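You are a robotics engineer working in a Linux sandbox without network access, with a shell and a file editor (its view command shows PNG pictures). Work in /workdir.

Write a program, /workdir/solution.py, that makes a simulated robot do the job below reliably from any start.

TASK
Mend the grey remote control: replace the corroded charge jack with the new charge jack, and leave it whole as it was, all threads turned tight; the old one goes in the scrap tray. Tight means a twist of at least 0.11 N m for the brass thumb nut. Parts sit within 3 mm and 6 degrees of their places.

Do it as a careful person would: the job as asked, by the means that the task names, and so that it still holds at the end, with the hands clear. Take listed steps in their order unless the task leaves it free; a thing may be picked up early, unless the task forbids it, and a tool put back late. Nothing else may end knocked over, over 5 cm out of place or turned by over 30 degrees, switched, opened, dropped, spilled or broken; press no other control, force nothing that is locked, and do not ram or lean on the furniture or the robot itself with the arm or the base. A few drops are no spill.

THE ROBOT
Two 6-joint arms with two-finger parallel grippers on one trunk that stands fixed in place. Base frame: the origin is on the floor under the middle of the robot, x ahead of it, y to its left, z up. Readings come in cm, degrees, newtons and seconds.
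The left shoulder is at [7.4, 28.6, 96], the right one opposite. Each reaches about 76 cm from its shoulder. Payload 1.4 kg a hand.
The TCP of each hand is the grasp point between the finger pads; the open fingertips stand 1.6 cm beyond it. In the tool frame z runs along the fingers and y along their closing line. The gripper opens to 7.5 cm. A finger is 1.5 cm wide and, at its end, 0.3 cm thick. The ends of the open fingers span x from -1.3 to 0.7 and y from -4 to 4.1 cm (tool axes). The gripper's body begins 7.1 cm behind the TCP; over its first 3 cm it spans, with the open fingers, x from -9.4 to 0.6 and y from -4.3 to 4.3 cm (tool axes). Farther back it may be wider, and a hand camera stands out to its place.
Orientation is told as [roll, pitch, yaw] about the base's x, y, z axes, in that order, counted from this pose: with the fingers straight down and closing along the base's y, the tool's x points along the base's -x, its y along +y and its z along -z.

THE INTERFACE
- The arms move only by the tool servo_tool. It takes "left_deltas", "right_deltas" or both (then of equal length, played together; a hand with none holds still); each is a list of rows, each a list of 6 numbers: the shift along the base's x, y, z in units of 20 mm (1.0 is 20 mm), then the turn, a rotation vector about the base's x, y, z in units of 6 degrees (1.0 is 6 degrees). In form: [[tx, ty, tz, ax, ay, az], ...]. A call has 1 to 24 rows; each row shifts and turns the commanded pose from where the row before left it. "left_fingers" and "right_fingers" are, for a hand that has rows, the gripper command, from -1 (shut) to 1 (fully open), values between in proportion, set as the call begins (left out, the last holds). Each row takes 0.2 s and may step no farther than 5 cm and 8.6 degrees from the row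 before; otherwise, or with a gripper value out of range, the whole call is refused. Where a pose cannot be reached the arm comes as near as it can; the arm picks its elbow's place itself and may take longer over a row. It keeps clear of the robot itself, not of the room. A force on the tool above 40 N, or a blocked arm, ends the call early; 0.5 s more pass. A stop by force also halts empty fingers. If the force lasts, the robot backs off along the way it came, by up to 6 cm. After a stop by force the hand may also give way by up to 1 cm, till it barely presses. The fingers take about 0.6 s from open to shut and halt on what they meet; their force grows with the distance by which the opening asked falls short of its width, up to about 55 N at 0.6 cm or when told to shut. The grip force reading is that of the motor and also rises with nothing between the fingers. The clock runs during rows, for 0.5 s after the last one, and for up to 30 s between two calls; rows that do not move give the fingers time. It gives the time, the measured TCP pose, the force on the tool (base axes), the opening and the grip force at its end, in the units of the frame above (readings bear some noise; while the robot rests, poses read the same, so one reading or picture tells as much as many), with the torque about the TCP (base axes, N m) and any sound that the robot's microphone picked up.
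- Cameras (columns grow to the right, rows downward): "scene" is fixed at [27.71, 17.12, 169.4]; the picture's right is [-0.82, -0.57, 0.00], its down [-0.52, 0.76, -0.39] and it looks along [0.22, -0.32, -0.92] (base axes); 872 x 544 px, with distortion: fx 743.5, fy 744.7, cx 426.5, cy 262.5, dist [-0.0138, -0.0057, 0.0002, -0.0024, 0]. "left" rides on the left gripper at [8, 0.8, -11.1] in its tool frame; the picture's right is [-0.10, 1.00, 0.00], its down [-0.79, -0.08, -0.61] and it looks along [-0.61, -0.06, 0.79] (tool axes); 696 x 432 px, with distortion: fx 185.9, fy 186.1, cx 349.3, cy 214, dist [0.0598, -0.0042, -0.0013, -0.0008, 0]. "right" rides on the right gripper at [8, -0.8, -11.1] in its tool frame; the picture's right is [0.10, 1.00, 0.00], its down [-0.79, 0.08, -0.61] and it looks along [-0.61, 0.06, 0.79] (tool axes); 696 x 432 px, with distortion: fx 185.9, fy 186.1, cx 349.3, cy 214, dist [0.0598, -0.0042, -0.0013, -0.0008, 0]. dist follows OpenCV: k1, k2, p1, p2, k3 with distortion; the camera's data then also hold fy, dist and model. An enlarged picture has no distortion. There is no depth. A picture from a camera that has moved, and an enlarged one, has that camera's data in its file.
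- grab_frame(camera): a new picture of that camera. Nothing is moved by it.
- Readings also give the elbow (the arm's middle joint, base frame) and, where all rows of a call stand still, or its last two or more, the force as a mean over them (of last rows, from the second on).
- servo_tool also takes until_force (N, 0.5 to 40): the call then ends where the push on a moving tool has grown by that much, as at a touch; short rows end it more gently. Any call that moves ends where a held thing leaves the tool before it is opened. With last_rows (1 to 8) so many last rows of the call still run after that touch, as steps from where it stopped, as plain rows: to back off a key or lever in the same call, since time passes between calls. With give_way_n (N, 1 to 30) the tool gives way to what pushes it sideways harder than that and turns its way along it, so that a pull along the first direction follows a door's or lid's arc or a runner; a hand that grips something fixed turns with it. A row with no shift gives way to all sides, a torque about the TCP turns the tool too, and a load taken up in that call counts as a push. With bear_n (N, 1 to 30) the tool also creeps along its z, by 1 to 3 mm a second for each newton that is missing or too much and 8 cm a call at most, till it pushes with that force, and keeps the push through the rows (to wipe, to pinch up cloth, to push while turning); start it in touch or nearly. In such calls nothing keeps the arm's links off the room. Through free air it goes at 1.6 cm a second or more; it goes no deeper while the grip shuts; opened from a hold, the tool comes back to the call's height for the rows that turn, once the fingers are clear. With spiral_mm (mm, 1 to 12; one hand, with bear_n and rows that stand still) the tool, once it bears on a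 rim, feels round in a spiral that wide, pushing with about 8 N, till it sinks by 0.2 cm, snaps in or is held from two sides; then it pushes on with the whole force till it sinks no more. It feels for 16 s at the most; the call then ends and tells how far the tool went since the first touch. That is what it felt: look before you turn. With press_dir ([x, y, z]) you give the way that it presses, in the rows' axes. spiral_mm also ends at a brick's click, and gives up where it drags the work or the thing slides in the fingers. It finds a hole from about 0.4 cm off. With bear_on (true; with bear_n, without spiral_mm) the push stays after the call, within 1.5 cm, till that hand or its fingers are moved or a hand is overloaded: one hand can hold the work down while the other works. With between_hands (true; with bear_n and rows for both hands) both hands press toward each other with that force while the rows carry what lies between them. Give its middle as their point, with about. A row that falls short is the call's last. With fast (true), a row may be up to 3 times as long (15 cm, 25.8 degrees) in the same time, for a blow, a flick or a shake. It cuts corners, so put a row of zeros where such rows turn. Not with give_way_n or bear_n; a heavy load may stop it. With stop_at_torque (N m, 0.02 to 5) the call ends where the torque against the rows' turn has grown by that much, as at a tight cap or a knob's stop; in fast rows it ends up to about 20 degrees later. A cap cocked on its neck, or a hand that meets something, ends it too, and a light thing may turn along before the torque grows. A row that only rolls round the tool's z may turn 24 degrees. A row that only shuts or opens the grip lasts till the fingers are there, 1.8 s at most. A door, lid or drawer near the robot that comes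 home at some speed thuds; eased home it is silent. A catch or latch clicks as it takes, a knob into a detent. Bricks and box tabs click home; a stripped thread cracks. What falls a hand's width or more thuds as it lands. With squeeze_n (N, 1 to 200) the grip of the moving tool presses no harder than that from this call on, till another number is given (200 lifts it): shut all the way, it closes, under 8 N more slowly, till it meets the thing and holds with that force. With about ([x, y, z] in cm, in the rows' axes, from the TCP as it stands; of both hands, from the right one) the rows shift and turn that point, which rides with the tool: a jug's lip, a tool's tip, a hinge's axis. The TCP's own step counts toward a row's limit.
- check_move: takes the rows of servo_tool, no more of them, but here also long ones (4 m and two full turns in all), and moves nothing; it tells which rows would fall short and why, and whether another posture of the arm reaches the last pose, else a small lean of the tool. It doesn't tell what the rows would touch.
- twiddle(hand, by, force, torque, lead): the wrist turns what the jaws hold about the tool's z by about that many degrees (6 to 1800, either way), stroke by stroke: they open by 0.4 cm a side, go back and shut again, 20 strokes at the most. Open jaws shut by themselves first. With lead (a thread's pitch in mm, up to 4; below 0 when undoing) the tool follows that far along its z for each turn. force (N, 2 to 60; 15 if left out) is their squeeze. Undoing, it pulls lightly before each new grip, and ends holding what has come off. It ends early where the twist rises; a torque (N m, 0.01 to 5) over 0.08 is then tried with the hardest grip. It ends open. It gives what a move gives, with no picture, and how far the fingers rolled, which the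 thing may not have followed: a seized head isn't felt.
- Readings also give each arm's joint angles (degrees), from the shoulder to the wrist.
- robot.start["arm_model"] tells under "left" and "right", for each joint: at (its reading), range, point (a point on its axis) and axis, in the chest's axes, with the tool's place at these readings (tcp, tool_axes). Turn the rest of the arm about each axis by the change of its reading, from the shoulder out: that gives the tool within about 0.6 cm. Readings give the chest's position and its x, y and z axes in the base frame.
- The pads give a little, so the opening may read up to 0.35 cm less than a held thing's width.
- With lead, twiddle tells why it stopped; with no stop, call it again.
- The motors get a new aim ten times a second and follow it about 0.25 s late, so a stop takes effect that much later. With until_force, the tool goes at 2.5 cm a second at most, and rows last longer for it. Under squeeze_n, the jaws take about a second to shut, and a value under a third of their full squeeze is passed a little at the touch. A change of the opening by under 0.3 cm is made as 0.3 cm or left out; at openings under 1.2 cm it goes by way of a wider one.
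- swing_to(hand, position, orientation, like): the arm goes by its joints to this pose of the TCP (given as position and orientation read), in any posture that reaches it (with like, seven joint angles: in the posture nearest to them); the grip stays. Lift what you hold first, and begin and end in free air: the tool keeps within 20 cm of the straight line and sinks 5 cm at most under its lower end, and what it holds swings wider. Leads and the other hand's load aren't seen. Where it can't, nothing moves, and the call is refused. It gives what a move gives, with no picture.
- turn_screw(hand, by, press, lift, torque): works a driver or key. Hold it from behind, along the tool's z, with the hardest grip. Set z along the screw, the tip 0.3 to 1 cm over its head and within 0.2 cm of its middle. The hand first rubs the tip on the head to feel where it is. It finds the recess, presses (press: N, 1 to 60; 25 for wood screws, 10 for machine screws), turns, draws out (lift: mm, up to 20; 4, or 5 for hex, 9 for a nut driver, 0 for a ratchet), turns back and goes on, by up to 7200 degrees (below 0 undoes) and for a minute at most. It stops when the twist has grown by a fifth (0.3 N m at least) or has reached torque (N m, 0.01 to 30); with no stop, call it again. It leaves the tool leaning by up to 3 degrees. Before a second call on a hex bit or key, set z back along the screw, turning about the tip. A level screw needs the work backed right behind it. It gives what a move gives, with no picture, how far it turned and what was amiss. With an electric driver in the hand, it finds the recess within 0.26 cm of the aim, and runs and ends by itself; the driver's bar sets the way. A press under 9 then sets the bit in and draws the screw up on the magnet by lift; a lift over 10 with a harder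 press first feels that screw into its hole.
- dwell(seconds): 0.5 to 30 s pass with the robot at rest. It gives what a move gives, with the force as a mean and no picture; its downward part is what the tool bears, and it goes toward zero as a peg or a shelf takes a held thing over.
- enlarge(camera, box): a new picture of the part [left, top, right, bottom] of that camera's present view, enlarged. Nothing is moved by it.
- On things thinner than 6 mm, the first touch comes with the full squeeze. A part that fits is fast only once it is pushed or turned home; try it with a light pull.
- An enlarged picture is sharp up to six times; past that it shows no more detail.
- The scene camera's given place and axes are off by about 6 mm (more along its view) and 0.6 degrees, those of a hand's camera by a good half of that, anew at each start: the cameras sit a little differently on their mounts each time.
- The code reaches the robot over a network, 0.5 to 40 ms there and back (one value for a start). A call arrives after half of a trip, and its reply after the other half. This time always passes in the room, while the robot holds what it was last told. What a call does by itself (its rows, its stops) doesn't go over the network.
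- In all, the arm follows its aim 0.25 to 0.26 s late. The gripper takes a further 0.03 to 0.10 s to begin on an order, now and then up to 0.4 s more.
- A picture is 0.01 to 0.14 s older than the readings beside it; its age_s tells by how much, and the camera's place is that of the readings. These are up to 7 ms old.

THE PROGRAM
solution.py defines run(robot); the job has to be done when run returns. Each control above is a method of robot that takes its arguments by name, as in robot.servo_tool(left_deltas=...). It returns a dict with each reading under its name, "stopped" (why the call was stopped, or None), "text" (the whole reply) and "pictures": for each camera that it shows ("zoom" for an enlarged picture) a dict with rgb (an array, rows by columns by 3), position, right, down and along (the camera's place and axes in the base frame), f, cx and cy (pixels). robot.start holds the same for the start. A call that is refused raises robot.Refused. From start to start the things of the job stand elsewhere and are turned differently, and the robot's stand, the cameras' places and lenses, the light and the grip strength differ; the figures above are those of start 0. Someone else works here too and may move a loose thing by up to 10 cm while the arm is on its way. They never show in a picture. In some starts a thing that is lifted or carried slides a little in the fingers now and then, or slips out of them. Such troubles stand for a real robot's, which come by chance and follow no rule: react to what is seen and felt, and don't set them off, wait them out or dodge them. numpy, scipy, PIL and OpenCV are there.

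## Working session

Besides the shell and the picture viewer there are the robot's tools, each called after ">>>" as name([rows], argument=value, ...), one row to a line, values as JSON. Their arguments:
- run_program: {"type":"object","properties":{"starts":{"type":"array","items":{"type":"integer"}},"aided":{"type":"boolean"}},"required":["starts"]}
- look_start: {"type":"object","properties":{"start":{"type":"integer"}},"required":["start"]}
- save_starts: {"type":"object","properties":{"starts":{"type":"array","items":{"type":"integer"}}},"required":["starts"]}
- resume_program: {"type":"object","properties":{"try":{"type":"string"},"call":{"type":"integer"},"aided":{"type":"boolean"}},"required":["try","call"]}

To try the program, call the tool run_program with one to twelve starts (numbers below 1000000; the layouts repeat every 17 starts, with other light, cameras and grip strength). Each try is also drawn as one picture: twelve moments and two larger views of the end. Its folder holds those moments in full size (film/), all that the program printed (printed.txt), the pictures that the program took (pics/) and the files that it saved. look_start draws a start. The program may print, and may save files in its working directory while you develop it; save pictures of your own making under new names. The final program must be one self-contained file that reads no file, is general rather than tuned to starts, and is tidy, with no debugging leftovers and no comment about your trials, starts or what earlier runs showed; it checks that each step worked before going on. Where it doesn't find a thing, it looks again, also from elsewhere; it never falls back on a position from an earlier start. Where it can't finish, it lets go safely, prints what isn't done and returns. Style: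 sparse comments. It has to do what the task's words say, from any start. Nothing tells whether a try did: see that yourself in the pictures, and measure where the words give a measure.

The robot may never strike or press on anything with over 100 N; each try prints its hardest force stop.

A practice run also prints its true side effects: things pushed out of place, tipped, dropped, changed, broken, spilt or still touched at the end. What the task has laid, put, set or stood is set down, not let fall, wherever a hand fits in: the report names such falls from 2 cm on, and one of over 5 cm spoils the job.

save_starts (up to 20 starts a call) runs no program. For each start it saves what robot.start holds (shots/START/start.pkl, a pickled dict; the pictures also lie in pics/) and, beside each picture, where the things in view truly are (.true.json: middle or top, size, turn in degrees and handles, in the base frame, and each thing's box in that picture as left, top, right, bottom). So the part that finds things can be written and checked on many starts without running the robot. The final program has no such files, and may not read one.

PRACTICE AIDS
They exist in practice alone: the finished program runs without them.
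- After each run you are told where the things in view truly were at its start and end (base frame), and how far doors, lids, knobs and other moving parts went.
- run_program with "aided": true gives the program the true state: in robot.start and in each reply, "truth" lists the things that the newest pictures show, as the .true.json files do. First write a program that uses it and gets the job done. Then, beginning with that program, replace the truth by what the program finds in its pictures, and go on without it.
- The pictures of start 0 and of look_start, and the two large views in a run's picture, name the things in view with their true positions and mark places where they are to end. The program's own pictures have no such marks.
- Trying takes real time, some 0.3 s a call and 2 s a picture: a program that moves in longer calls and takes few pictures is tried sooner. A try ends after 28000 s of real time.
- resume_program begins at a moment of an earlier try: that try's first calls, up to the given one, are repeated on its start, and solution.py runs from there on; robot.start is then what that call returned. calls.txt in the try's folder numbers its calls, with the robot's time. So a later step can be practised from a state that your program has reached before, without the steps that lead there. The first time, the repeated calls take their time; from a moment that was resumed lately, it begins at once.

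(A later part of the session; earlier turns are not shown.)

>>> run_program(starts=[500,501,502,503,504,505,506,507], aided=true)

```text
start 500: the program ran to its end; ended at 1242 s after 999 calls; force stops 0; side effects: none; picture: runs/071_start500/film.png
truly, at the start (base frame, cm): yellow battery pack middle [41.9, -12.1, 81.5], turned -90.0 degrees; red pack clamp middle [41.9, -18.3, 82.4], turned -90.0 degrees; new charge jack middle [44.1, -1.1, 75.9], turned 178.0 degrees; brass thumb nut middle [41.9, -20.4, 83.2], turned -90.0 degrees; scrap tray top [52.0, 3.3, 75.6], turned -90.0 degrees; grey remote control middle [47.9, -16.2, 79.4], turned -90.0 degrees; repair board middle [47.5, -18.2, 76.2], turned -90.0 degrees; scrap tray middle [52.0, 3.3, 76.1], turned -90.0 degrees
truly, at the end (base frame, cm): yellow battery pack middle [35.0, 3.5, 76.6], turned -90.0 degrees; red pack clamp middle [37.7, -35.6, 76.1], turned -90.0 degrees; new charge jack middle [44.1, -1.1, 75.9], turned 178.0 degrees; brass thumb nut middle [48.4, -38.3, 75.9], turned -11.0 degrees; corroded charge jack middle [41.8, -8.1, 79.2], turned -90.0 degrees; scrap tray top [52.0, 3.3, 75.6], turned -90.0 degrees; grey remote control middle [47.9, -16.2, 79.4], turned -90.0 degrees; repair board middle [47.5, -18.2, 76.2], turned -90.0 degrees; brown carton back bottom flap middle [54.9, 42.5, 75.1], turned to 0.0 degrees (shut 90.0, open 0.0); brown carton right bottom flap middle [55.3, 39.5, 74.4], turned to -0.0 degrees (shut 90.0, open 0.0); brown carton front bottom flap middle [54.9, 56.5, 74.2], turned to 0.0 degrees (shut 90.0, open 0.0); brown carton back wall middle [63.0, 42.5, 75.1], turned to 178.0 degrees (shut 90.0, open 0.0); brown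 carton right wall middle [63.0, 39.5, 74.4], turned to 2.0 degrees (shut 90.0, open 0.0); scrap tray middle [52.0, 3.3, 76.1], turned -90.0 degrees; repair leaflet middle [75.4, -14.6, 87.3], turned -90.0 degrees; orange t-shirt middle [65.7, -62.6, 77.7], its own corners (two of the hem, then the upper outer ends) [[67.7, -68.1, 74.3], [64.0, -62.7, 74.1], [67.5, -53.4, 74.1], [70.7, -60.5, 74.1]], the middle of its top edge [67.4, -58.7, 79.3], 17% lying open
truly, parts that move: brown carton right bottom flap turns from 90 (shut) to 0 (open) degrees: -0 at the start, -0 to -0 on the way, -0 at the end; brown carton back bottom flap turns from 90 (shut) to 0 (open) degrees: 0 at the start, 0 to 0 on the way, 0 at the end; brown carton front bottom flap turns from 90 (shut) to 0 (open) degrees: 0 at the start, 0 to 0 on the way, 0 at the end; brown carton back wall turns from 90 (shut) to 0 (open) degrees: 178 at the start, 178 to 178 on the way, 178 at the end; brown carton right wall turns from 90 (shut) to 0 (open) degrees: 2 at the start, 2 to 2 on the way, 2 at the end; brown carton left bottom flap turns from 90 (shut) to 0 (open) degrees: 0 at the start, 0 to 0 on the way, 0 at the end; brown carton left wall turns from 90 (shut) to 0 (open) degrees: 2 at the start, 2 to 2 on the way, 2 at the end; brown carton right top flap turns from 90 (shut) to 0 (open) degrees: -0 at the start, -0 to -0 on the way, -0 at the end
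0@0 1@22 [86 miss] 2@152 [165 miss] 3@193 [206 miss] 4@251 [261 miss] [502 the corroded jack was not found] [746 the corroded jack was not found] [862 the corroded jack was not found] [999 the right arm stopped: stopped in row 6 (right hand): the held thing left the tool; the commanded pose is now the measured one] GAVE UP real 1329s

start 501: the program ran to its end; ended at 1225 s after 804 calls; force stops 0; side effects: none; picture: runs/071_start501/film.png
truly, at the start (base frame, cm): yellow battery pack middle [46.9, -7.1, 81.5], turned -90.0 degrees; red pack clamp middle [46.9, -13.3, 82.4], turned -90.0 degrees; new charge jack middle [50.5, 2.2, 75.9], turned 49.0 degrees; brass thumb nut middle [46.9, -15.4, 83.2], turned -90.0 degrees; scrap tray top [57.0, 8.3, 75.6], turned -90.0 degrees; grey remote control middle [52.9, -11.2, 79.4], turned -90.0 degrees; repair board middle [52.5, -13.2, 76.2], turned -90.0 degrees; scrap tray middle [57.0, 8.3, 76.1], turned -90.0 degrees
truly, at the end (base frame, cm): yellow battery pack middle [46.8, -7.1, 81.5], turned -91.0 degrees; red pack clamp middle [46.8, -13.4, 82.4], turned -91.0 degrees; new charge jack middle [46.9, -3.1, 79.2], turned -90.0 degrees; brass thumb nut middle [46.7, -15.4, 83.2], turned -162.0 degrees; corroded charge jack middle [57.5, 6.4, 76.3], turned -94.0 degrees; scrap tray top [57.0, 8.3, 75.6], turned -90.0 degrees; grey remote control middle [52.8, -11.3, 79.4], turned -91.0 degrees; repair board middle [52.4, -13.2, 76.2], turned -90.0 degrees; brown carton right bottom flap middle [60.3, 44.5, 74.4], turned to -0.0 degrees (shut 90.0, open 0.0); brown carton back bottom flap middle [59.9, 47.5, 75.1], turned to 0.0 degrees (shut 90.0, open 0.0)
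truly, parts that move: brown carton right bottom flap turns from 90 (shut) to 0 (open) degrees: -0 at the start, -0 to -0 on the way, -0 at the end; brown carton back bottom flap turns from 90 (shut) to 0 (open) degrees: 0 at the start, 0 to 0 on the way, 0 at the end; brown carton right wall turns from 90 (shut) to 0 (open) degrees: 2 at the start, 2 to 2 on the way, 2 at the end; brown carton back wall turns from 90 (shut) to 0 (open) degrees: 178 at the start, 178 to 178 on the way, 178 at the end; brown carton right top flap turns from 90 (shut) to 0 (open) degrees: -0 at the start, -0 to -0 on the way, -0 at the end
0@0 1@23 [98 miss] 2@180 [191 injected] 3@216 [232 injected] 4@278 [301 injected] 5@365 [427 injected] 6@481 [508 injected] 7@562 [590 injected] 8@634 [701 injected] 9@802 real 1503s

start 502: the program ran to its end; ended at 1149 s after 730 calls; force stops 0; side effects: none; picture: runs/071_start502/film.png
truly, at the start (base frame, cm): yellow battery pack middle [41.9, 7.9, 81.5], turned -90.0 degrees; red pack clamp middle [41.9, 1.7, 82.4], turned -90.0 degrees; new charge jack middle [36.9, 10.7, 75.9], turned -84.0 degrees; brass thumb nut middle [41.9, -0.4, 83.2], turned -90.0 degrees; scrap tray top [44.9, 26.5, 75.6], turned 45.0 degrees; scrap tray middle [44.9, 26.5, 76.1], turned 45.0 degrees; grey remote control middle [47.9, 3.8, 79.4], turned -90.0 degrees; repair board middle [47.5, 1.8, 76.2], turned -90.0 degrees; orange t-shirt middle [65.7, -42.6, 77.7], its own corners (two of the hem, then the upper outer ends) [[67.7, -48.1, 74.3], [64.0, -42.7, 74.1], [67.5, -33.4, 74.1], [70.7, -40.5, 74.1]], the middle of its top edge [67.4, -38.7, 79.3], 17% lying open
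truly, at the end (base frame, cm): yellow battery pack middle [41.8, 8.0, 81.5], turned -90.0 degrees; red pack clamp middle [41.8, 1.7, 82.4], turned -90.0 degrees; new charge jack middle [41.8, 11.9, 79.2], turned -89.0 degrees; brass thumb nut middle [41.8, -0.4, 83.2], turned -149.0 degrees; corroded charge jack middle [45.0, 26.7, 76.3], turned -109.0 degrees; scrap tray top [44.9, 26.5, 75.6], turned 45.0 degrees; scrap tray middle [44.9, 26.5, 76.1], turned 45.0 degrees; grey remote control middle [47.9, 3.9, 79.4], turned -90.0 degrees; brown carton right bottom flap middle [55.3, 59.5, 74.4], turned to -0.0 degrees (shut 90.0, open 0.0); orange t-shirt middle [65.7, -42.6, 77.7], its own corners (two of the hem, then the upper outer ends) [[67.7, -48.1, 74.3], [64.0, -42.7, 74.1], [67.5, -33.4, 74.1], [70.7, -40.5, 74.1]], the middle of its top edge [67.4, -38.7, 79.3], 17% lying open; brown carton back bottom flap middle [54.9, 62.5, 75.1], turned to 0.0 degrees (shut 90.0, open 0.0); repair board middle [47.5, 1.8, 76.2], turned -90.0 degrees
truly, parts that move: brown carton right bottom flap turns from 90 (shut) to 0 (open) degrees: -0 at the start, -0 to -0 on the way, -0 at the end; brown carton back bottom flap turns from 90 (shut) to 0 (open) degrees: 0 at the start, 0 to 0 on the way, 0 at the end; brown carton right wall turns from 90 (shut) to 0 (open) degrees: 2 at the start, 2 to 2 on the way, 2 at the end; brown carton back wall turns from 90 (shut) to 0 (open) degrees: 178 at the start, 178 to 178 on the way, 178 at the end
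0@0 1@22 [54 miss] 2@161 3@186 [197 injected] 4@241 [268 injected] 5@316 6@380 [411 injected] 7@484 [508 injected] 8@547 [565 injected] 9@728 real 1466s

start 503: the program ran to its end; ended at 1403 s after 1178 calls; force stops 0; side effects: none; picture: runs/071_start503/film.png
truly, at the start (base frame, cm): yellow battery pack middle [41.9, -12.1, 81.5], turned -90.0 degrees; red pack clamp middle [41.9, -18.3, 82.4], turned -90.0 degrees; new charge jack middle [52.3, -4.1, 75.9], turned -1.0 degrees; brass thumb nut middle [41.9, -20.4, 83.2], turned -90.0 degrees; scrap tray top [52.0, 3.3, 75.6], turned -90.0 degrees; grey remote control middle [47.9, -16.2, 79.4], turned -90.0 degrees; repair board middle [47.5, -18.2, 76.2], turned -90.0 degrees; scrap tray middle [52.0, 3.3, 76.1], turned -90.0 degrees
truly, at the end (base frame, cm): yellow battery pack middle [34.8, 3.7, 76.6], turned -90.0 degrees; red pack clamp middle [38.8, -38.3, 76.1], turned -90.0 degrees; new charge jack middle [52.3, -4.1, 75.9], turned -1.0 degrees; brass thumb nut middle [48.1, -38.1, 75.9], turned -7.0 degrees; corroded charge jack middle [41.8, -8.1, 79.2], turned -90.0 degrees; scrap tray top [52.0, 3.3, 75.6], turned -90.0 degrees; scrap tray middle [52.0, 3.3, 76.1], turned -90.0 degrees; grey remote control middle [47.8, -16.2, 79.4], turned -90.0 degrees; repair board middle [47.5, -18.2, 76.2], turned -90.0 degrees; red tape gun middle [67.4, 20.9, 76.9], turned 2.0 degrees; repair leaflet middle [77.9, -16.3, 87.3], turned -79.0 degrees; brown carton right bottom flap middle [55.3, 39.5, 74.4], turned to -0.0 degrees (shut 90.0, open 0.0); brown carton right wall middle [63.0, 39.5, 74.4], turned to 2.0 degrees (shut 90.0, open 0.0); brown carton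 back bottom flap middle [54.9, 42.5, 75.1], turned to 0.0 degrees (shut 90.0, open 0.0)
truly, parts that move: brown carton right bottom flap turns from 90 (shut) to 0 (open) degrees: -0 at the start, -0 to -0 on the way, -0 at the end; brown carton back bottom flap turns from 90 (shut) to 0 (open) degrees: 0 at the start, 0 to 0 on the way, 0 at the end; brown carton front bottom flap turns from 90 (shut) to 0 (open) degrees: 0 at the start, 0 to 0 on the way, 0 at the end; brown carton right wall turns from 90 (shut) to 0 (open) degrees: 2 at the start, 2 to 2 on the way, 2 at the end; brown carton back wall turns from 90 (shut) to 0 (open) degrees: 178 at the start, 178 to 178 on the way, 178 at the end; brown carton left bottom flap turns from 90 (shut) to 0 (open) degrees: 0 at the start, 0 to 0 on the way, 0 at the end
0@0 1@22 [89 injected] 2@148 [162 miss] 3@192 [207 miss] 4@253 [265 miss] [524 the corroded jack was not found] [797 the corroded jack was not found] [922 the corroded jack was not found] [1178 the corroded jack was not found] GAVE UP real 1553s

start 504: the program ran to its end; ended at 1033 s after 676 calls; force stops 0; side effects: none; picture: runs/071_start504/film.png
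truly, at the start (base frame, cm): yellow battery pack middle [41.9, -7.0, 81.5], turned -90.0 degrees; red pack clamp middle [41.9, -13.3, 82.4], turned -90.0 degrees; new charge jack middle [50.3, 1.2, 75.9], turned 93.0 degrees; brass thumb nut middle [41.9, -15.4, 83.2], turned -90.0 degrees; corroded charge jack middle [41.9, -3.1, 79.2], turned -90.0 degrees; scrap tray top [52.0, 8.3, 75.6], turned -90.0 degrees; grey remote control middle [47.9, -11.2, 79.4], turned -90.0 degrees; repair board middle [47.5, -13.2, 76.2], turned -90.0 degrees; scrap tray middle [52.0, 8.3, 76.1], turned -90.0 degrees
truly, at the end (base frame, cm): yellow battery pack middle [41.8, -7.2, 81.5], turned -90.0 degrees; red pack clamp middle [41.8, -13.5, 82.4], turned -90.0 degrees; new charge jack middle [41.8, -3.2, 79.2], turned -90.0 degrees; brass thumb nut middle [41.8, -15.5, 83.2], turned 86.0 degrees; corroded charge jack middle [52.0, 7.8, 76.3], turned -90.0 degrees; scrap tray top [52.0, 8.3, 75.6], turned -90.0 degrees; brown carton right bottom flap middle [55.2, 44.5, 74.4], turned to -0.0 degrees (shut 90.0, open 0.0); brown carton back bottom flap middle [54.8, 47.5, 75.1], turned to 0.0 degrees (shut 90.0, open 0.0); grey remote control middle [47.8, -11.3, 79.4], turned -90.0 degrees; repair board middle [47.4, -13.1, 76.2], turned -90.0 degrees; brown carton right wall middle [63.0, 44.5, 74.4], turned to 2.0 degrees (shut 90.0, open 0.0); brown carton back wall middle [63.0, 47.5, 75.1], turned to 178.0 degrees (shut 90.0, open 0.0); brown carton front bottom flap middle [54.8, 61.5, 74.2], turned to 0.0 degrees (shut 90.0, open 0.0); scrap tray middle [52.0, 8.3, 76.1], turned -90.0 degrees; brown carton left bottom flap middle [55.2, 64.5, 74.8], turned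 to 0.0 degrees (shut 90.0, open 0.0); red tape gun middle [67.3, 25.9, 76.9], turned 2.0 degrees
truly, parts that move: brown carton right bottom flap turns from 90 (shut) to 0 (open) degrees: -0 at the start, -0 to -0 on the way, -0 at the end; brown carton back bottom flap turns from 90 (shut) to 0 (open) degrees: 0 at the start, 0 to 0 on the way, 0 at the end; brown carton right wall turns from 90 (shut) to 0 (open) degrees: 2 at the start, 2 to 2 on the way, 2 at the end; brown carton back wall turns from 90 (shut) to 0 (open) degrees: 178 at the start, 178 to 178 on the way, 178 at the end; brown carton front bottom flap turns from 90 (shut) to 0 (open) degrees: 0 at the start, 0 to 0 on the way, 0 at the end; brown carton left bottom flap turns from 90 (shut) to 0 (open) degrees: 0 at the start, 0 to 0 on the way, 0 at the end; brown carton right top flap turns from 90 (shut) to 0 (open) degrees: -0 at the start, -0 to -0 on the way, -0 at the end
0@0 1@22 [93 miss] 2@167 [178 injected] 3@208 [221 miss] 4@267 5@306 6@370 7@407 [430 injected] 8@475 [549 injected] 9@674 real 1362s

start 505: the program ran to its end; ended at 1352 s after 1113 calls; force stops 0; side effects: none; picture: runs/071_start505/film.png
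truly, at the start (base frame, cm): yellow battery pack middle [41.9, -2.1, 81.5], turned -90.0 degrees; red pack clamp middle [41.9, -8.3, 82.4], turned -90.0 degrees; new charge jack middle [48.7, 6.3, 75.9], turned 10.0 degrees; brass thumb nut middle [41.9, -10.4, 83.2], turned -90.0 degrees; scrap tray top [37.0, 13.0, 75.6], turned -29.0 degrees; scrap tray middle [37.0, 13.0, 76.1], turned -29.0 degrees; grey remote control middle [47.9, -6.2, 79.4], turned -90.0 degrees; repair board middle [47.5, -8.2, 76.2], turned -90.0 degrees
truly, at the end (base frame, cm): yellow battery pack middle [54.8, 14.5, 76.6], turned -90.0 degrees; red pack clamp middle [37.7, -29.4, 76.1], turned -90.0 degrees; new charge jack middle [48.7, 6.3, 75.9], turned 10.0 degrees; brass thumb nut middle [47.9, -28.6, 75.9], turned -62.0 degrees; corroded charge jack middle [41.8, 1.8, 79.2], turned -90.0 degrees; scrap tray top [37.0, 13.0, 75.6], turned -29.0 degrees; grey remote control middle [47.9, -6.3, 79.4], turned -90.0 degrees; scrap tray middle [37.0, 13.0, 76.1], turned -29.0 degrees; repair board middle [47.5, -8.2, 76.2], turned -90.0 degrees; red tape gun middle [67.4, 30.9, 76.9], turned 2.0 degrees; repair leaflet middle [79.4, -3.8, 87.3], turned -84.0 degrees; brown carton right bottom flap middle [55.3, 49.5, 74.4], turned to -0.0 degrees (shut 90.0, open 0.0); brown carton right wall middle [63.0, 49.5, 74.4], turned to 2.0 degrees (shut 90.0, open 0.0); brown carton back bottom flap middle [54.9, 52.5, 75.1], turned to 0.0 degrees (shut 90.0, open 0.0)
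truly, parts that move: brown carton right bottom flap turns from 90 (shut) to 0 (open) degrees: -0 at the start, -0 to -0 on the way, -0 at the end; brown carton back bottom flap turns from 90 (shut) to 0 (open) degrees: 0 at the start, 0 to 0 on the way, 0 at the end; brown carton right wall turns from 90 (shut) to 0 (open) degrees: 2 at the start, 2 to 2 on the way, 2 at the end; brown carton back wall turns from 90 (shut) to 0 (open) degrees: 178 at the start, 178 to 178 on the way, 178 at the end; brown carton right top flap turns from 90 (shut) to 0 (open) degrees: -0 at the start, -0 to -0 on the way, -0 at the end; brown carton back top flap turns from 90 (shut) to 0 (open) degrees: 0 at the start, 0 to 0 on the way, 0 at the end
0@0 1@22 [42 injected] 2@140 [151 injected] 3@183 [209 injected] 4@257 [267 miss] [510 the corroded jack was not found] [749 the corroded jack was not found] [872 the corroded jack was not found] [1113 the corroded jack was not found] GAVE UP real 1496s

start 506: the program ran to its end; ended at 1183 s after 963 calls; force stops 0; side effects: none; picture: runs/071_start506/film.png
truly, at the start (base frame, cm): yellow battery pack middle [36.9, -7.1, 81.5], turned -90.0 degrees; red pack clamp middle [36.9, -13.3, 82.4], turned -90.0 degrees; new charge jack middle [38.8, 5.7, 75.9], turned 141.0 degrees; brass thumb nut middle [36.9, -15.4, 83.2], turned -90.0 degrees; scrap tray top [47.0, 8.3, 75.6], turned -90.0 degrees; grey remote control middle [42.9, -11.2, 79.4], turned -90.0 degrees; repair board middle [42.5, -13.2, 76.2], turned -90.0 degrees; scrap tray middle [47.0, 8.3, 76.1], turned -90.0 degrees
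truly, at the end (base frame, cm): yellow battery pack middle [30.0, 8.6, 76.6], turned -89.0 degrees; red pack clamp middle [31.7, -32.2, 76.1], turned -90.0 degrees; new charge jack middle [38.8, 5.7, 75.9], turned 141.0 degrees; brass thumb nut middle [42.9, -33.4, 75.9], turned -65.0 degrees; corroded charge jack middle [36.8, -3.2, 79.2], turned -90.0 degrees; scrap tray top [47.0, 8.3, 75.6], turned -90.0 degrees; grey remote control middle [42.8, -11.3, 79.4], turned -90.0 degrees; repair board middle [42.5, -13.2, 76.2], turned -90.0 degrees; brown carton right bottom flap middle [50.3, 44.5, 74.4], turned to -0.0 degrees (shut 90.0, open 0.0); brown carton back bottom flap middle [49.9, 47.5, 75.1], turned to 0.0 degrees (shut 90.0, open 0.0); scrap tray middle [47.0, 8.3, 76.1], turned -90.0 degrees; repair leaflet middle [74.9, -8.9, 87.3], turned -79.0 degrees; orange t-shirt middle [60.7, -57.6, 77.7], its own corners (two of the hem, then the upper outer ends) [[62.7, -63.1, 74.3], [59.0, -57.7, 74.1], [62.5, -48.4, 74.1], [65.7, -55.5, 74.1]], the middle of its top edge [62.4, -53.7, 79.3], 17% lying open; brown carton right wall middle [58.0, 44.5, 74.4], turned to 2.0 degrees (shut 90.0, open 0.0); brown carton back wall middle [58.0, 47.5, 75.1], turned to 178.0 degrees (shut 90.0, open 0.0); brown carton front bottom flap middle [49.9, 61.5, 74.2], turned to 0.0 degrees (shut 90.0, open 0.0)
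truly, parts that move: brown carton right bottom flap turns from 90 (shut) to 0 (open) degrees: -0 at the start, -0 to -0 on the way, -0 at the end; brown carton back bottom flap turns from 90 (shut) to 0 (open) degrees: 0 at the start, 0 to 0 on the way, 0 at the end; brown carton right wall turns from 90 (shut) to 0 (open) degrees: 2 at the start, 2 to 2 on the way, 2 at the end; brown carton back wall turns from 90 (shut) to 0 (open) degrees: 178 at the start, 178 to 178 on the way, 178 at the end; brown carton front bottom flap turns from 90 (shut) to 0 (open) degrees: 0 at the start, 0 to 0 on the way, 0 at the end; brown carton left bottom flap turns from 90 (shut) to 0 (open) degrees: 0 at the start, 0 to 0 on the way, 0 at the end; brown carton right top flap turns from 90 (shut) to 0 (open) degrees: -0 at the start, -0 to -0 on the way, -0 at the end; brown carton back top flap turns from 90 (shut) to 0 (open) degrees: 0 at the start, 0 to 0 on the way, 0 at the end
0@0 1@22 [103 miss] 2@143 [155 miss] 3@186 [208 injected] 4@258 [268 miss] [506 the corroded jack was not found] [747 the corroded jack was not found] [844 the corroded jack has moved] [963 the corroded jack was not found] GAVE UP real 1307s

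start 507: the program ran to its end; ended at 1079 s after 712 calls; force stops 0; side effects: none; picture: runs/071_start507/film.png
truly, at the start (base frame, cm): yellow battery pack middle [41.9, 8.0, 81.5], turned -90.0 degrees; red pack clamp middle [41.9, 1.7, 82.4], turned -90.0 degrees; new charge jack middle [37.1, 21.2, 75.9], turned 23.0 degrees; brass thumb nut middle [41.9, -0.4, 83.2], turned -90.0 degrees; scrap tray top [52.0, 23.3, 75.6], turned -90.0 degrees; grey remote control middle [47.9, 3.8, 79.4], turned -90.0 degrees; scrap tray middle [52.0, 23.3, 76.1], turned -90.0 degrees; repair board middle [47.5, 1.8, 76.2], turned -90.0 degrees
truly, at the end (base frame, cm): yellow battery pack middle [41.8, 8.0, 81.5], turned -90.0 degrees; red pack clamp middle [41.8, 1.7, 82.4], turned -90.0 degrees; new charge jack middle [41.8, 11.9, 79.2], turned -90.0 degrees; brass thumb nut middle [41.8, -0.4, 83.2], turned -35.0 degrees; corroded charge jack middle [52.0, 22.5, 76.3], turned -90.0 degrees; scrap tray top [52.0, 23.3, 75.6], turned -90.0 degrees; scrap tray middle [52.0, 23.3, 76.1], turned -90.0 degrees; grey remote control middle [47.8, 3.8, 79.4], turned -90.0 degrees; brown carton right bottom flap middle [55.2, 59.5, 74.4], turned to -0.0 degrees (shut 90.0, open 0.0); orange t-shirt middle [65.8, -42.6, 77.7], its own corners (two of the hem, then the upper outer ends) [[67.8, -48.1, 74.3], [64.1, -42.7, 74.1], [67.5, -33.3, 74.1], [70.7, -40.5, 74.1]], the middle of its top edge [67.5, -38.7, 79.3], 17% lying open; brown carton back bottom flap middle [54.8, 62.5, 75.1], turned to 0.0 degrees (shut 90.0, open 0.0); repair board middle [47.4, 1.8, 76.2], turned -90.0 degrees
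truly, parts that move: brown carton right bottom flap turns from 90 (shut) to 0 (open) degrees: -0 at the start, -0 to -0 on the way, -0 at the end; brown carton back bottom flap turns from 90 (shut) to 0 (open) degrees: 0 at the start, 0 to 0 on the way, 0 at the end; brown carton right wall turns from 90 (shut) to 0 (open) degrees: 2 at the start, 2 to 2 on the way, 2 at the end; brown carton back wall turns from 90 (shut) to 0 (open) degrees: 178 at the start, 178 to 178 on the way, 178 at the end; brown carton right top flap turns from 90 (shut) to 0 (open) degrees: -0 at the start, -0 to -0 on the way, -0 at the end
0@0 1@22 [36 injected] 2@148 [158 miss] 3@188 [200 miss] 4@248 5@292 [322 injected] 6@380 [384 the battery pack has moved] [422 injected] 7@471 [492 injected] 8@540 [609 injected] 9@710 real 1374s
```

```bash
cd /workdir && wc -l src/*.py && cat src/e_bench.py
```

```text
   99 src/a_geometry.py
  210 src/b_models.py
  167 src/c_vision.py
  414 src/d_arm.py
  481 src/e_bench.py
  447 src/f_job.py
 1818 total
# ---------------------------------------------------------------- finding, picking and placing

def slack(x, y, z, degrees=1.5):
    return spread(np.array([x, y, z]), degrees)


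class Bench:
    VIEWS = [(3, 13, 17, 0), (-1, 15, 14, 10), (-2, 10, 16, -35), (10, 16, 15, -60), (-4, 3, 15, -80), (12, 18, 17, 0)]

    def __init__(self, robot):
        self.robot = robot
        self.left, self.right = self.arms = Arm(robot, "left"), Arm(robot, "right")
        self.left.other, self.right.other = self.right, self.left
        self.parts = self.nut, self.clamp, self.pack, self.old, self.new, self.tray = make_parts()
        for part in self.parts[:4]:
            part.pose = part.seat
        self.resting, self.chosen = set(), []

    def fitter(self, part):
        return self.left if part.yaw < 0 else self.right

    def rest(self, arm):
        if arm not in self.resting:
            arm.travel(arm.to_work @ hand_at(29, 36 * arm.side, BENCH_HEIGHT + 19, -20 * arm.side, -11))
            self.resting.add(arm)

    def use(self, arm):
        """Give this arm the room."""
        self.rest(arm.other)
        self.resting.discard(arm)
        return arm

    def views(self, arm):
        """Take the hand from one view of its side of the mat to the next."""
        for x, y, z, yaw in self.VIEWS:
            self.use(arm).travel(hand_at(x, 4 + y * arm.side, z, yaw * arm.side, -5), 14,
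                                 opening=None if arm.load else 7.5)
            yield

    def get_bearings(self):
        pictures = dict(self.robot.start["pictures"])
        for height in BENCH_HEIGHT + np.array([0, 0, 4, -4]):
            shots = {name: Shot(pictures[name]) for name in ("scene", "left", "right")}
            for arm in self.arms:
                arm.mask(shots[arm.name])
            _, work = max((spot_remote(s, height) for s in shots.values()), key=lambda found: found[0])
            for arm in self.arms:
                arm.locate(work)
            if all(self.calibrate(arm, height) for arm in self.arms):
                self.find(self.tray)
                self.find(self.new)
                return
            for arm in self.arms:
                self.rest(arm)
            for name in shots:
                pictures[name] = self.robot.grab_frame(camera=name)["pictures"][name]
        raise Trouble("the remote control was not found")

    def calibrate(self, arm, height):
        for _ in self.views(arm):
            shot = Shot(self.robot.grab_frame(camera=arm.name)["pictures"][arm.name])
            arm.mask(shot)
            score, work = spot_remote(shot, height)
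            LOG(arm, "spot", score, work)
            if score > 0.36 and (score > 0.45 or norm(apply(arm.to_work, work[:3, 3])) < 12):
                arm.locate(work)
            if arm.fix():
                break
        else:
            return False
        for part in self.tray, self.new:
            if part.pose is None:
                self.recognise(arm, part, self.patches_on_mat(arm), [UPRIGHT])
        for x, y, yaw in ((-3, 19, 0), (-3, 15, 20), (0, 22, -15)):
            arm.travel(hand_at(x, 4 + y * arm.side, 9, yaw * arm.side))
            if arm.find_fingers():
                return True
        return False

    # Seeing the parts.

    @staticmethod
    def picture(arm, points, hidden):
        shot = arm.zoom(apply(inv(arm.tool), points))
        for place, low, high in hidden:
            shot.hide(apply(inv(arm.camera) @ place, corners(low, high)))
        return shot

    def sight(self, arm, part, place, reach=1.5, lies=None):
        """Fit the part near this pose; given lies, in the best of them and turned any way.

        Gives the pose, the share of its edges that match and the share that is in view.
        """
        around = apply(place, part.corners(np.array([reach, reach, 0.5])))
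        rays = np.linspace(apply(place, part.corners(-0.2)), arm.camera[:3, 3], 40)
        in_front = [box for box in self.loose_things(part)
                    if clearance(np.concatenate(rays), [box]) < 0 < clearance(rays[0], [box])]
        shot = self.picture(arm, around, REMOTE_BOXES + in_front if place[2, 3] < 2.5 else [])
        view, fits = inv(arm.camera) @ place, []
        for lie in lies or [part.lie]:
            part.lay(lie)
            middle, edges = part.box.mean(0), np.copy(part.marked if lies else part.edges)
            if over_mat(place[:3, 3]) < 0:
                edges[:, 4] = ANY
            scale = shot.f / apply(view, middle)[2]
            turns = [0] if part.round else range(0, 360, 8) if lies else range(-10, 11, 5)
            vague = part.tumbled and not part.long  # its size tells too little of its distance
            guesses = [turned(pose((0, 0, z)), (0, 0, turn * DEG), middle)
                       for turn in turns for z in ((0,) if lies or vague else (-0.6, 0, 0.6))]
            doubt = np.r_[1, 1, 0.06 if vague else 0.3, np.radians([0.7, 0.7, 0.1 if part.round else 8])]
            D, share, count = shot.match(view, edges, doubt, reach * scale, guesses, max(2, round(scale / 20)))
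            shown = [shot.share_shown(carried(T, edges)) for T in (view, view @ D)]
            score = count * (2 - 1 / max(share, 0.01)) - 4 * part.tumbled
            fits.append((score, lie, place @ D, share * (shown[1] > 0.6 * shown[0]), shown[bool(lies)]))
            LOG(arm, "sight", part.name, place @ D, share, shown[1], shot if lie == (lies or [lie])[-1] else "", TRUTH(arm, part), lie, score)
        _, lie, found, *shares = max(fits, key=lambda fit: fit[0])
        part.lay(lie)
        if part is self.tray:  # its rim's two edges are easily mixed up, so its height is taken as known
            ray = apply(found, middle) - arm.camera[:3, 3]
            found = pose(ray * (place - found)[2, 3] / ray[2]) @ levelled(found)
        return found, *shares

    def survey(self, arm, places, remote=REMOTE_BOXES):
        """The colours at these places, and whether each is clear of all that is known."""
        shot = self.picture(arm, places[::7, ::7].reshape(-1, 3), remote + self.loose_things())
        return shot.colours(apply(inv(arm.camera), places))

    def patches_on_mat(self, arm):
        """All that isn't blue; then all that is red or yellow, as things may touch."""
        places = grid(MAT[0] + 0.5, MAT[1] - 0.5, 0.7, 0.15)
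        rgb, shown = self.survey(arm, places)
        warmth = sum(tints(rgb))
        return [patch for least in (0.55 * np.percentile(warmth[shown], 30), 0.7)
                for patch in blobs(shown & (warmth > least), places - (0, 0, 0.7), 5)]

    def patches_beside_mat(self, arm):
        """All that stands out from the bare bench."""
        places = grid(MAT[0] - (4, 8), MAT[1] + 3, -0.5, 0.15)
        rgb, shown = self.survey(arm, places)
        shown &= (over_mat(places) < 0) & (sum(tints(rgb)) > -0.1)
        looks = np.dstack([*tints(rgb), np.log(rgb.mean(-1) + 8) / 4])
        odd = norm(looks - np.median(looks[shown], axis=0), axis=-1) > 0.16
        return blobs(shown & odd, places + (0, 0, 0.5 - MAT_THICKNESS), 5)

    def recognise(self, arm, part, patches, lies):
        """Note the part's pose if it is one of these patches."""
        for patch in patches:
            middle, sides, _ = cv2.minAreaRect(patch[:, :2].astype(np.float32))
            part.lay(UPRIGHT)
            if clearance([(*middle, 0.7)], self.obstacles()) > 0 and all(
                    0.4 * size < side < size + 3 for size, side in zip(part.size, sorted(sides))):
                guess = flat(*middle, patch[0, 2]) @ pose(-part.box.mean(0) * (1, 1, 0))
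                place, share, shown = self.sight(arm, part, guess, 1 + part.size[1] / 2, lies)
                plain = min(over_mat(middle), over_mat(place[:3, 3])) > 0.5 and norm((place - arm.camera)[:3, 3]) < 38
                free = clearance([place[:3, 3] + (0, 0, 2)], KEEP_OUT) > 0
                if share > (0.62 if plain or part.long else 0.78) and shown > 0.6 and free:
                    # Bare faces look alike, so a part that is being righted goes on the same way round.
                    mistaken = part is not self.clamp and part.rolling @ place[:3, :3] @ part.righting < -0.8
                    part.pose = place @ flat(0, 0, 0, 180 * mistaken)
                    return True
        return False

    def search_bench(self, part):
        if part.lost_at is None:
            arms = self.arms if part.yaw < 0 or part is self.tray else self.arms[::-1]
        else:
            arms = self.arms if part.lost_at[1] > 4 else self.arms[::-1]
        for arm in arms:
            for _ in self.views(arm):
                arm.fix()
                if any(self.recognise(arm, part, patches(arm), part.lies)
                       for patches in (self.patches_on_mat, self.patches_beside_mat)):
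                    return True
                if part is self.old and self.tray.pose is not None:
                    place, share, shown = self.sight(arm, part, raised(self.tray.pose, 0.4), 4, part.lies)
                    if share > 0.7 and shown > 0.6:
                        part.pose = place
                        return True
        return False

    def search_seat(self, part):
        if part.seat is None:
            return False
        part.lay(UPRIGHT)
        arm = self.use(self.fitter(part))
        arm.travel(raised(part.seat @ part.grip(self.seat_pitch(part)), 3.5), opening=5)
        self.seated(arm, part)
        return part.pose is not None

    def peek_under(self, side, half):
        """Where something breaks the even shade along this side of the case, or None."""
        arm, view = self.choose([(abs(yaw) / 30 + pitch / 15, 7.5, arm, side @ hand_at(-3.5, 0, 8, yaw, pitch))
                                 for arm in self.arms for yaw in range(-80, 81, 20) for pitch in (-25, -11)])
        self.use(arm).travel(view, opening=7.5)
        arm.fix()
        places = apply(side, grid((-2, -half), (2.5, half), 0.6, 0.15))
        rgb, shown = self.survey(arm, places, [RAISED_CASE, *REMOTE_BOXES[1:]])
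        logs = np.log(rgb + 8)
        odd = norm(logs - median_filter(logs, (45, 1, 1), mode="nearest"), axis=-1)
        odd = cv2.GaussianBlur(np.minimum(odd, 1.2) * shown, (0, 0), 5)
        LOG(arm, "under", float(odd.max()), places.reshape(-1, 3)[odd.argmax()])
        return places.reshape(-1, 3)[odd.argmax()] if odd.max() > 0.3 else None

    def search_under_case(self, part):
        for side in () if part.long else OPEN_SIDES:
            with contextlib.suppress(NoRoom):
                spot = self.peek_under(*side)
                if spot is not None:
                    self.sweep_out(part, spot)
                    if self.search_bench(part):
                        return True
        return False

    def find(self, part):
        """Unless its place is known, look for the part on the bench, at its seat and under the case."""
        searches = [self.search_bench, self.search_seat]
        if part.lost_at is not None and part.seat is not None and norm((part.lost_at - part.seat[:3, 3])[:2]) < 2:
            searches.reverse()
        if part.pose is None and not any(search(part) for search in (*searches, self.search_under_case)):
            raise Trouble(f"the {part.name} was not found")

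    def seated(self, arm, part):
        arm.fix()
        part.pose, share, _ = self.sight(arm, part, part.seat, 0.8)
        if share < (0.34 if part.round else 0.55):  # the nut's flanks mirror the clamp
            part.lose(part.seat)
            return False
        return (abs(gap(part.pose, raised(part.seat, -0.12))) < slack(0.3, 0.3, 0.37, 5.5)).all()

    def still_there(self, arm, part):
        """Whether the part lies about where it was; its pose is noted anew."""
        place, share, shown = self.sight(arm, part, levelled(part.pose))
        if shown < 0.45:
            return True
        if share < (0.5 if part.tumbled else 0.55):
            part.lose(part.pose)
            return False
        part.pose, shift = place, gap(part.pose, place)
        return norm(shift[:2]) < 2 and abs(shift[5]) < 15 * DEG

    def check(self, arm, part):
        if not self.still_there(arm, part):
            raise Trouble(f"the {part.name} has moved")

    def check_load(self, arm):
        """See how the part sits in the fingers now."""
        part, tips = arm.load, pose(TIPS)
        if arm.empty:
            raise Trouble(f"the {part.name} slipped from the fingers")
        shot = arm.zoom(apply(arm.held, part.corners(0.8)))
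        edges = carried(inv(tips) @ arm.held, part.edges)
        scale, turns = shot.f / 14, [0] if part.round else (0, -6, 6)
        guesses = [pose((0, 0, z), (0, turn * DEG, 0)) for z in (0, 0.4, -0.4) for turn in turns]
        doubt = np.r_[0.15, 0.05, 0.2, np.radians([0.5, 1 if part.round else 4, 0.5])]
        D, share, _ = shot.match(inv(arm.mount) @ tips, edges, doubt, 0.5 * scale, guesses, max(2, round(scale / 20)))
        LOG(arm, "load", gap(np.eye(4), D), share, _, shot, arm.tool @ tips @ D @ inv(tips) @ arm.held, TRUTH(arm, part))
        if share > 0.55:
            seen, middle = tips @ D @ inv(tips) @ arm.held, part.box.mean(0)
            # A small part's distance is seen badly, so along the line of sight the likeliest shift is taken.
            ray, likely = apply(seen, middle) - arm.mount[:3, 3], np.array([0.08, 0.05, 0.2])
            shift, ray = (apply(seen, middle) - apply(arm.held, middle)) / likely, ray / norm(ray)
            back = -(ray / likely) @ shift / (norm(ray / likely) ** 2 + (part.size.max() / 0.3) ** 2)
            arm.held = pose(back * ray) @ seen

    # Choosing grips and places.

    def loose_things(self, but=None):
        return [(part.pose, *part.box) for part in self.parts if part.pose is not None and part is not but]

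    def obstacles(self, but=None):
        loose = self.loose_things(but)
        if but is not None and but.pose[2, 3] < -0.6:
            loose.append((np.eye(4), (*MAT[0], -MAT_THICKNESS), (*MAT[1], -0.2)))
        return REMOTE_BOXES + KEEP_OUT + [(self.left.to_work, *TRUNK)] + loose

    def choose(self, options, but=None, least=0.1, proviso=lambda option: True):
        """Of options (cost, opening, arm, tool pose, ...) the cheapest that is in reach and has room.

        A pose that was chosen before is dearer, as it may not have worked.
        """
        points, boxes = {width: hand_points(width) for width in {o[1] for o in options}}, self.obstacles(but)
        rated = []
        for option in options:
            cost, opening, _, tool = option[:4]
            room = clearance(apply(tool, points[opening]), boxes)
            repeats = sum((abs(tool - T) < (0.1, 0.1, 0.1, 2)).all() for T in self.chosen)
            rated.append((cost + repeats ** 2 / 2 + 2.5 / np.clip(room, 0.1, 1 + least), room, option))
        for _, room, option in sorted(rated, key=lambda entry: entry[0]):
            if room > least and option[2].reaches(option[3]) and proviso(option):
                LOG(option[2], "choose", option[0], room, option[3] @ FINGERS_DOWN)
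                self.chosen.append(option[3])
                return option[2:]
        raise NoRoom("no hand has room there")

    def seat_pitch(self, part):
        """The least lean at which the hand reaches the part's seat with a bent elbow: a stretched arm jerks."""
        for elbow, pitch in itertools.product((50, 40, 30), [-11] if part is self.nut else range(-11, -32, -4)):
            q = self.fitter(part).posture(raised(part.seat, 2) @ part.grip(pitch))
            if q is not None and q[2] > elbow * DEG:
                return pitch
        raise Trouble(f"the {part.name}'s place is out of reach")

    def useful_grips(self, part):
        """The hands, leans and turns that serve to fit the part or, if it has tumbled, to tip it back."""
        if part is self.old:
            return [*itertools.product([self.left], (0, -11, -25), range(0, 360, 90))]
        if part.tumbled:
            leans, turns = ((0, -11, -25), (0, 180)) if part.long else ((33, -38), range(0, 360, 90))
            return [(arm, *grip) for grip in itertools.product(leans, turns)
                    if part.tipping(part.grip(*grip)) is not None for arm in self.arms]
        turns = range(0, 360, 20) if part.round else [0]
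        return [*itertools.product([self.fitter(part)], [self.seat_pitch(part)], turns)]

    def grip_options(self, part):
        """The useful grips, and dearer ones that only serve to move the part."""
        useful = self.useful_grips(part)
        turns = range(0, 360, 20 if part.round else 180 if part.long else 90)
        leans = {0, -11, -25, -38, *(lean for _, lean, _ in useful)}
        shifts = [(0, 0, 0)] + {self.clamp: [(0, -2.5, 0), (0, 3.5, 0)], self.pack: [(0, 0, 0.7)]}.get(part, [])
        for hand, lean, turn, roll, shift in itertools.product(self.arms, leans, turns, (0, -15, 15), shifts):
            serves = (hand, lean, turn) in useful and roll == 0 and not any(shift)
            grip = pose(shift) @ part.grip(lean, turn)
            axis = flat(0, 0, 0, part.yaw + turn)[:3, 0]
            tips = apply(grip, TIPS)
            rolled = turned(raised(grip, max(0, abs(roll) / 22 - tips[2])), axis * roll * DEG, tips)
            detour = 3 + abs(lean + 11) / 40 + abs(roll) / 20 + 2 * any(shift)
            cost = abs(yaw_of(part.pose @ grip) - part.yaw) / 300 if serves else detour
            yield cost, part.across(grip) + 1.4, hand, part.pose @ rolled, rolled, grip, serves

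    def close_on(self, arm, part, goal, grip, squeeze=35):
        """Shut the fingers on the part, which has the grip `grip` with the tool at `goal`."""
        aslant = inv(part.pose) @ goal
        across = part.across(grip)
        error = gap(np.eye(4), inv(arm.tool) @ goal) * (1, 0, 1, 0, 1, 0)
        arm.grip(0, squeeze_n=squeeze)
        if not across - 0.4 < arm.width < part.across(aslant) + 0.2:
            arm.grip(across + 1.2)
            part.lose(part.pose)
            raise Trouble(f"the fingers missed the {part.name}")
        arm.held = advanced(np.eye(4), error) @ inv(aslant if arm.width > across + 0.2 else grip)
        arm.load, part.pose = part, None

    def release(self, arm, room=1.1):
        part, arm.load = arm.load, None
        part.pose = arm.tool @ arm.held
        arm.relax()
        arm.grip(arm.width + room)
        return part

    def grasp(self, hand, part, rolled, grip):
        """Lift the part off the bench, coming in the pose `rolled` to get the grip `grip`."""
        self.use(hand).travel(raised(part.pose @ rolled, part.size[2] + 1.5), opening=part.across(grip) + 1.4)
        hand.fix()
        for height in (part.size[2] - 0.3, 0):
            self.check(hand, part)
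            hand.go(raised(part.pose @ rolled, height), 0.5)
            hand.settle(raised(part.pose @ rolled, height), slack(0.2, 0.2, 0.3 if height else 0.12, 2.5))
        self.check(hand, part)
        hand.settle(part.pose @ rolled, slack(0.12, 0.12, 0.1, 2.5))
        body = apply(part.pose, part.points)
        lift = max([(*step, 1.5) for step in [(0, 0), *circle(1, 4)]],  # clear of the case's lower edge
                   key=lambda step: min(clearance(body + step, REMOTE_BOXES[:1]), 0.6))
        self.close_on(hand, part, part.pose @ rolled, grip)
        hand.go(pose(lift) @ hand.tool, 0.5)
        self.check_load(hand)

    def sweeps(self, spot):
        """The ways to put the clamp in behind this spot and swing it outward, as options to choose from."""
        solid = self.obstacles(self.clamp)
        hollow, hand = [RAISED_CASE, *solid[1:]], hand_points(1.8)
        bar = grid((-0.9, -2.8), (1, 2.8), 1, 0.6).reshape(-1, 3)
        for yaw, sense, degrees in itertools.product(range(0, 360, 10), (1, -1), (30, 45, 60, 75)):
            start = flat(*spot[:2], 0.35, yaw) @ pose((-2.6 * sense, 1.2, 0))
            pivot = apply(start, (2.6 * sense, 6.8, 0))
            swing = [turned(start, (0, 0, sense * turn * DEG), pivot) for turn in range(0, degrees + 1, 15)]
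            track = np.array([apply(T, (1.9 * sense, -1.2, 0.3)) for T in swing])
            room = min(clearance(track[-1:], solid), over_mat(track[-1]), 3)
            entries = [start @ pose((0, y, 0)) for y in range(9)] if room > 1 and clearance(track, hollow) > 0.8 else []
            entry = next((T for T in entries if clearance(apply(T, bar), solid) > 0.6), None)
            for turn, pitch in itertools.product((90, -90), (0, -11, -25)) if entry is not None else ():
                path, grip = [raised(entry, 7), entry, *swing], hand_at(0, 6.2, 0.7, turn, pitch)
                free = clearance(np.concatenate([apply(T, np.r_[apply(grip, hand), bar]) for T in path]), hollow)
                for arm in self.arms if free > 0.35 else ():
                    cost = 6 / (room + 1) + degrees / 100 + 0.5 / min(free, 1)
                    yield cost, 3.2, arm, self.clamp.pose @ grip, grip, path

    def sweep_out(self, part, spot):
        """Get a small part away from the case, with the clamp for a wiper."""
        clamp = self.clamp
        part.lose(pose(spot))
        self.find(clamp)
        if part.long or clamp.tumbled or clamp.pose[2, 3] > 1:
            raise Trouble(f"the {part.name} lies where no hand gets at it")
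        in_reach = lambda option: all(option[2].posture(T @ option[4]) is not None for T in option[5])
        arm, _, grip, path = self.choose([*self.sweeps(spot)], clamp, proviso=in_reach)
        self.grasp(arm, clamp, grip, grip)
        arm.travel(path[0] @ inv(arm.held))
        arm.fix()
        for T in path[1:]:
            arm.go(T @ inv(arm.held), 0.5)
            arm.settle(T @ inv(arm.held), slack(0.3, 0.3, 0.25, 3), arm.held[:3, 3], 2)
            LOG(arm, "sweep", T, arm.tool @ arm.held, TRUTH(arm, clamp), TRUTH(arm, part), arm.zoom(corners((-12, -8, 0), (10, 8, 3))))
        arm.go(path[-1] @ pose((0, 2, 0.3)) @ inv(arm.held), 0.5)
        self.park(arm)

    def pick(self, part):
        """Take the part from the bench with the grip for fitting it; first move or tip it if need be."""
        for _ in range(7):
            self.find(part)
            try:
                hand, _, rolled, grip, serves = self.choose([*self.grip_options(part)], part)
            except NoRoom:
                self.sweep_out(part, part.pose[:3, 3])
                continue
            self.grasp(hand, part, rolled, grip)
            if not serves:
                self.park(hand)
            elif part.tumbled and part is not self.old:
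                self.tip_over(hand, part.tipping(grip))
            else:
                return
        raise Trouble(f"the {part.name} could not be gripped the right way")

    def lower(self, arm, goal):
        """Bring the held part down till the bench takes it."""
        arm.travel(raised(goal, 2.5))
        meant = goal @ arm.held
        self.check_load(arm)
        goal = pose((meant - goal @ arm.held)[:3, 3]) @ goal
        arm.align(raised(goal, 2.5), slack(0.3, 0.3, 0.4, 2), looks=1)
        for depth in (0.7, 1.3, 1.9, 2.5):
            arm.go(raised(goal, -depth), 0.35)
            if arm.tool[2, 3] > goal[2, 3] - depth + 0.35:
                break

    def set_down(self, arm, goal):
        self.lower(arm, goal)
        part = self.release(arm)
        part.pose = levelled(part.pose)
        arm.go(raised(arm.tool, part.size[2] + 0.5), 0.6)
        place, share, shown = self.sight(arm, part, part.pose)
        if share > 0.55 and shown > 0.45:
            part.pose = place

    def free_spot(self, arm, grip, proviso=lambda option: True):
        """A tool pose that stands the held part on the mat with this grip."""
        part, boxes, options = arm.load, self.obstacles(), []
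        liked = {self.nut: (6, -18), self.clamp: (-4, -19), self.pack: (-6, 22)}.get(part, (-1, 22))
        body = np.concatenate(np.linspace(part.corners(), part.corners()[::-1], 5))
        spots = grid((-7, -22), (17, 29), 0, 1 + part.tumbled).reshape(-1, 3)
        spots = spots[norm((spots - apply(arm.to_work, arm.chain.points[0]))[:, :2], axis=1) < 60]
        for spot, yaw in itertools.product(spots, range(-180, 180, 20) if part.tumbled else range(-90, 91, 30)):
            place = flat(*spot, yaw)
            outline = apply(place, body)
            inside = over_mat(outline).min()
            room = min(clearance(outline, boxes), 5) if inside > (1 if part.tumbled else -2.2) else 0
            if room > 1 + part.tumbled:
                cost = norm(spot[:2] - liked) / 10 + abs(yaw) / 40 * (not part.tumbled) + 6 / room - min(inside, 1) / 3
                options.append((cost, round(arm.width + 1.6, 1), arm, place @ grip, place))
        return self.choose(sorted(options, key=lambda option: option[0])[:1500], None, 0.6, proviso)[1]

    def park(self, arm):
        """Set the held part down where it can be taken with a useful grip."""
        part, boxes = arm.load, self.obstacles()
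        takers = [(hand, part.grip(*grip)) for hand, *grip in self.useful_grips(part)[:1 if part.round else None]]
        points = hand_points(part.across(takers[0][1]) + 1.6)
        can_be_taken = lambda option: any(
            clearance(apply(option[4] @ grip, points), boxes) > 0.8 and hand.reaches(option[4] @ grip)
            for hand, grip in takers)
        self.set_down(self.use(arm), self.free_spot(arm, inv(arm.held), can_be_taken))

    def tip_over(self, arm, tipping):
        part = arm.load
        drawn_back = lambda tool: pose(tool[:3, 2] * (-4, -4, -0.6) * part.long) @ tool
        self.lower(arm, self.free_spot(arm, tipping @ inv(arm.held), lambda option: arm.reaches(drawn_back(option[3]))))
        self.release(arm, 0.7 if part.long else 1.4)
        part.rolling = part.pose[:3, :3] @ part.righting
        part.lose(part.pose)
        if part.long:  # it leans on the lower finger
            arm.go(drawn_back(arm.tool), 0.5)
        arm.go(raised(arm.tool, 3), 0.6)
```

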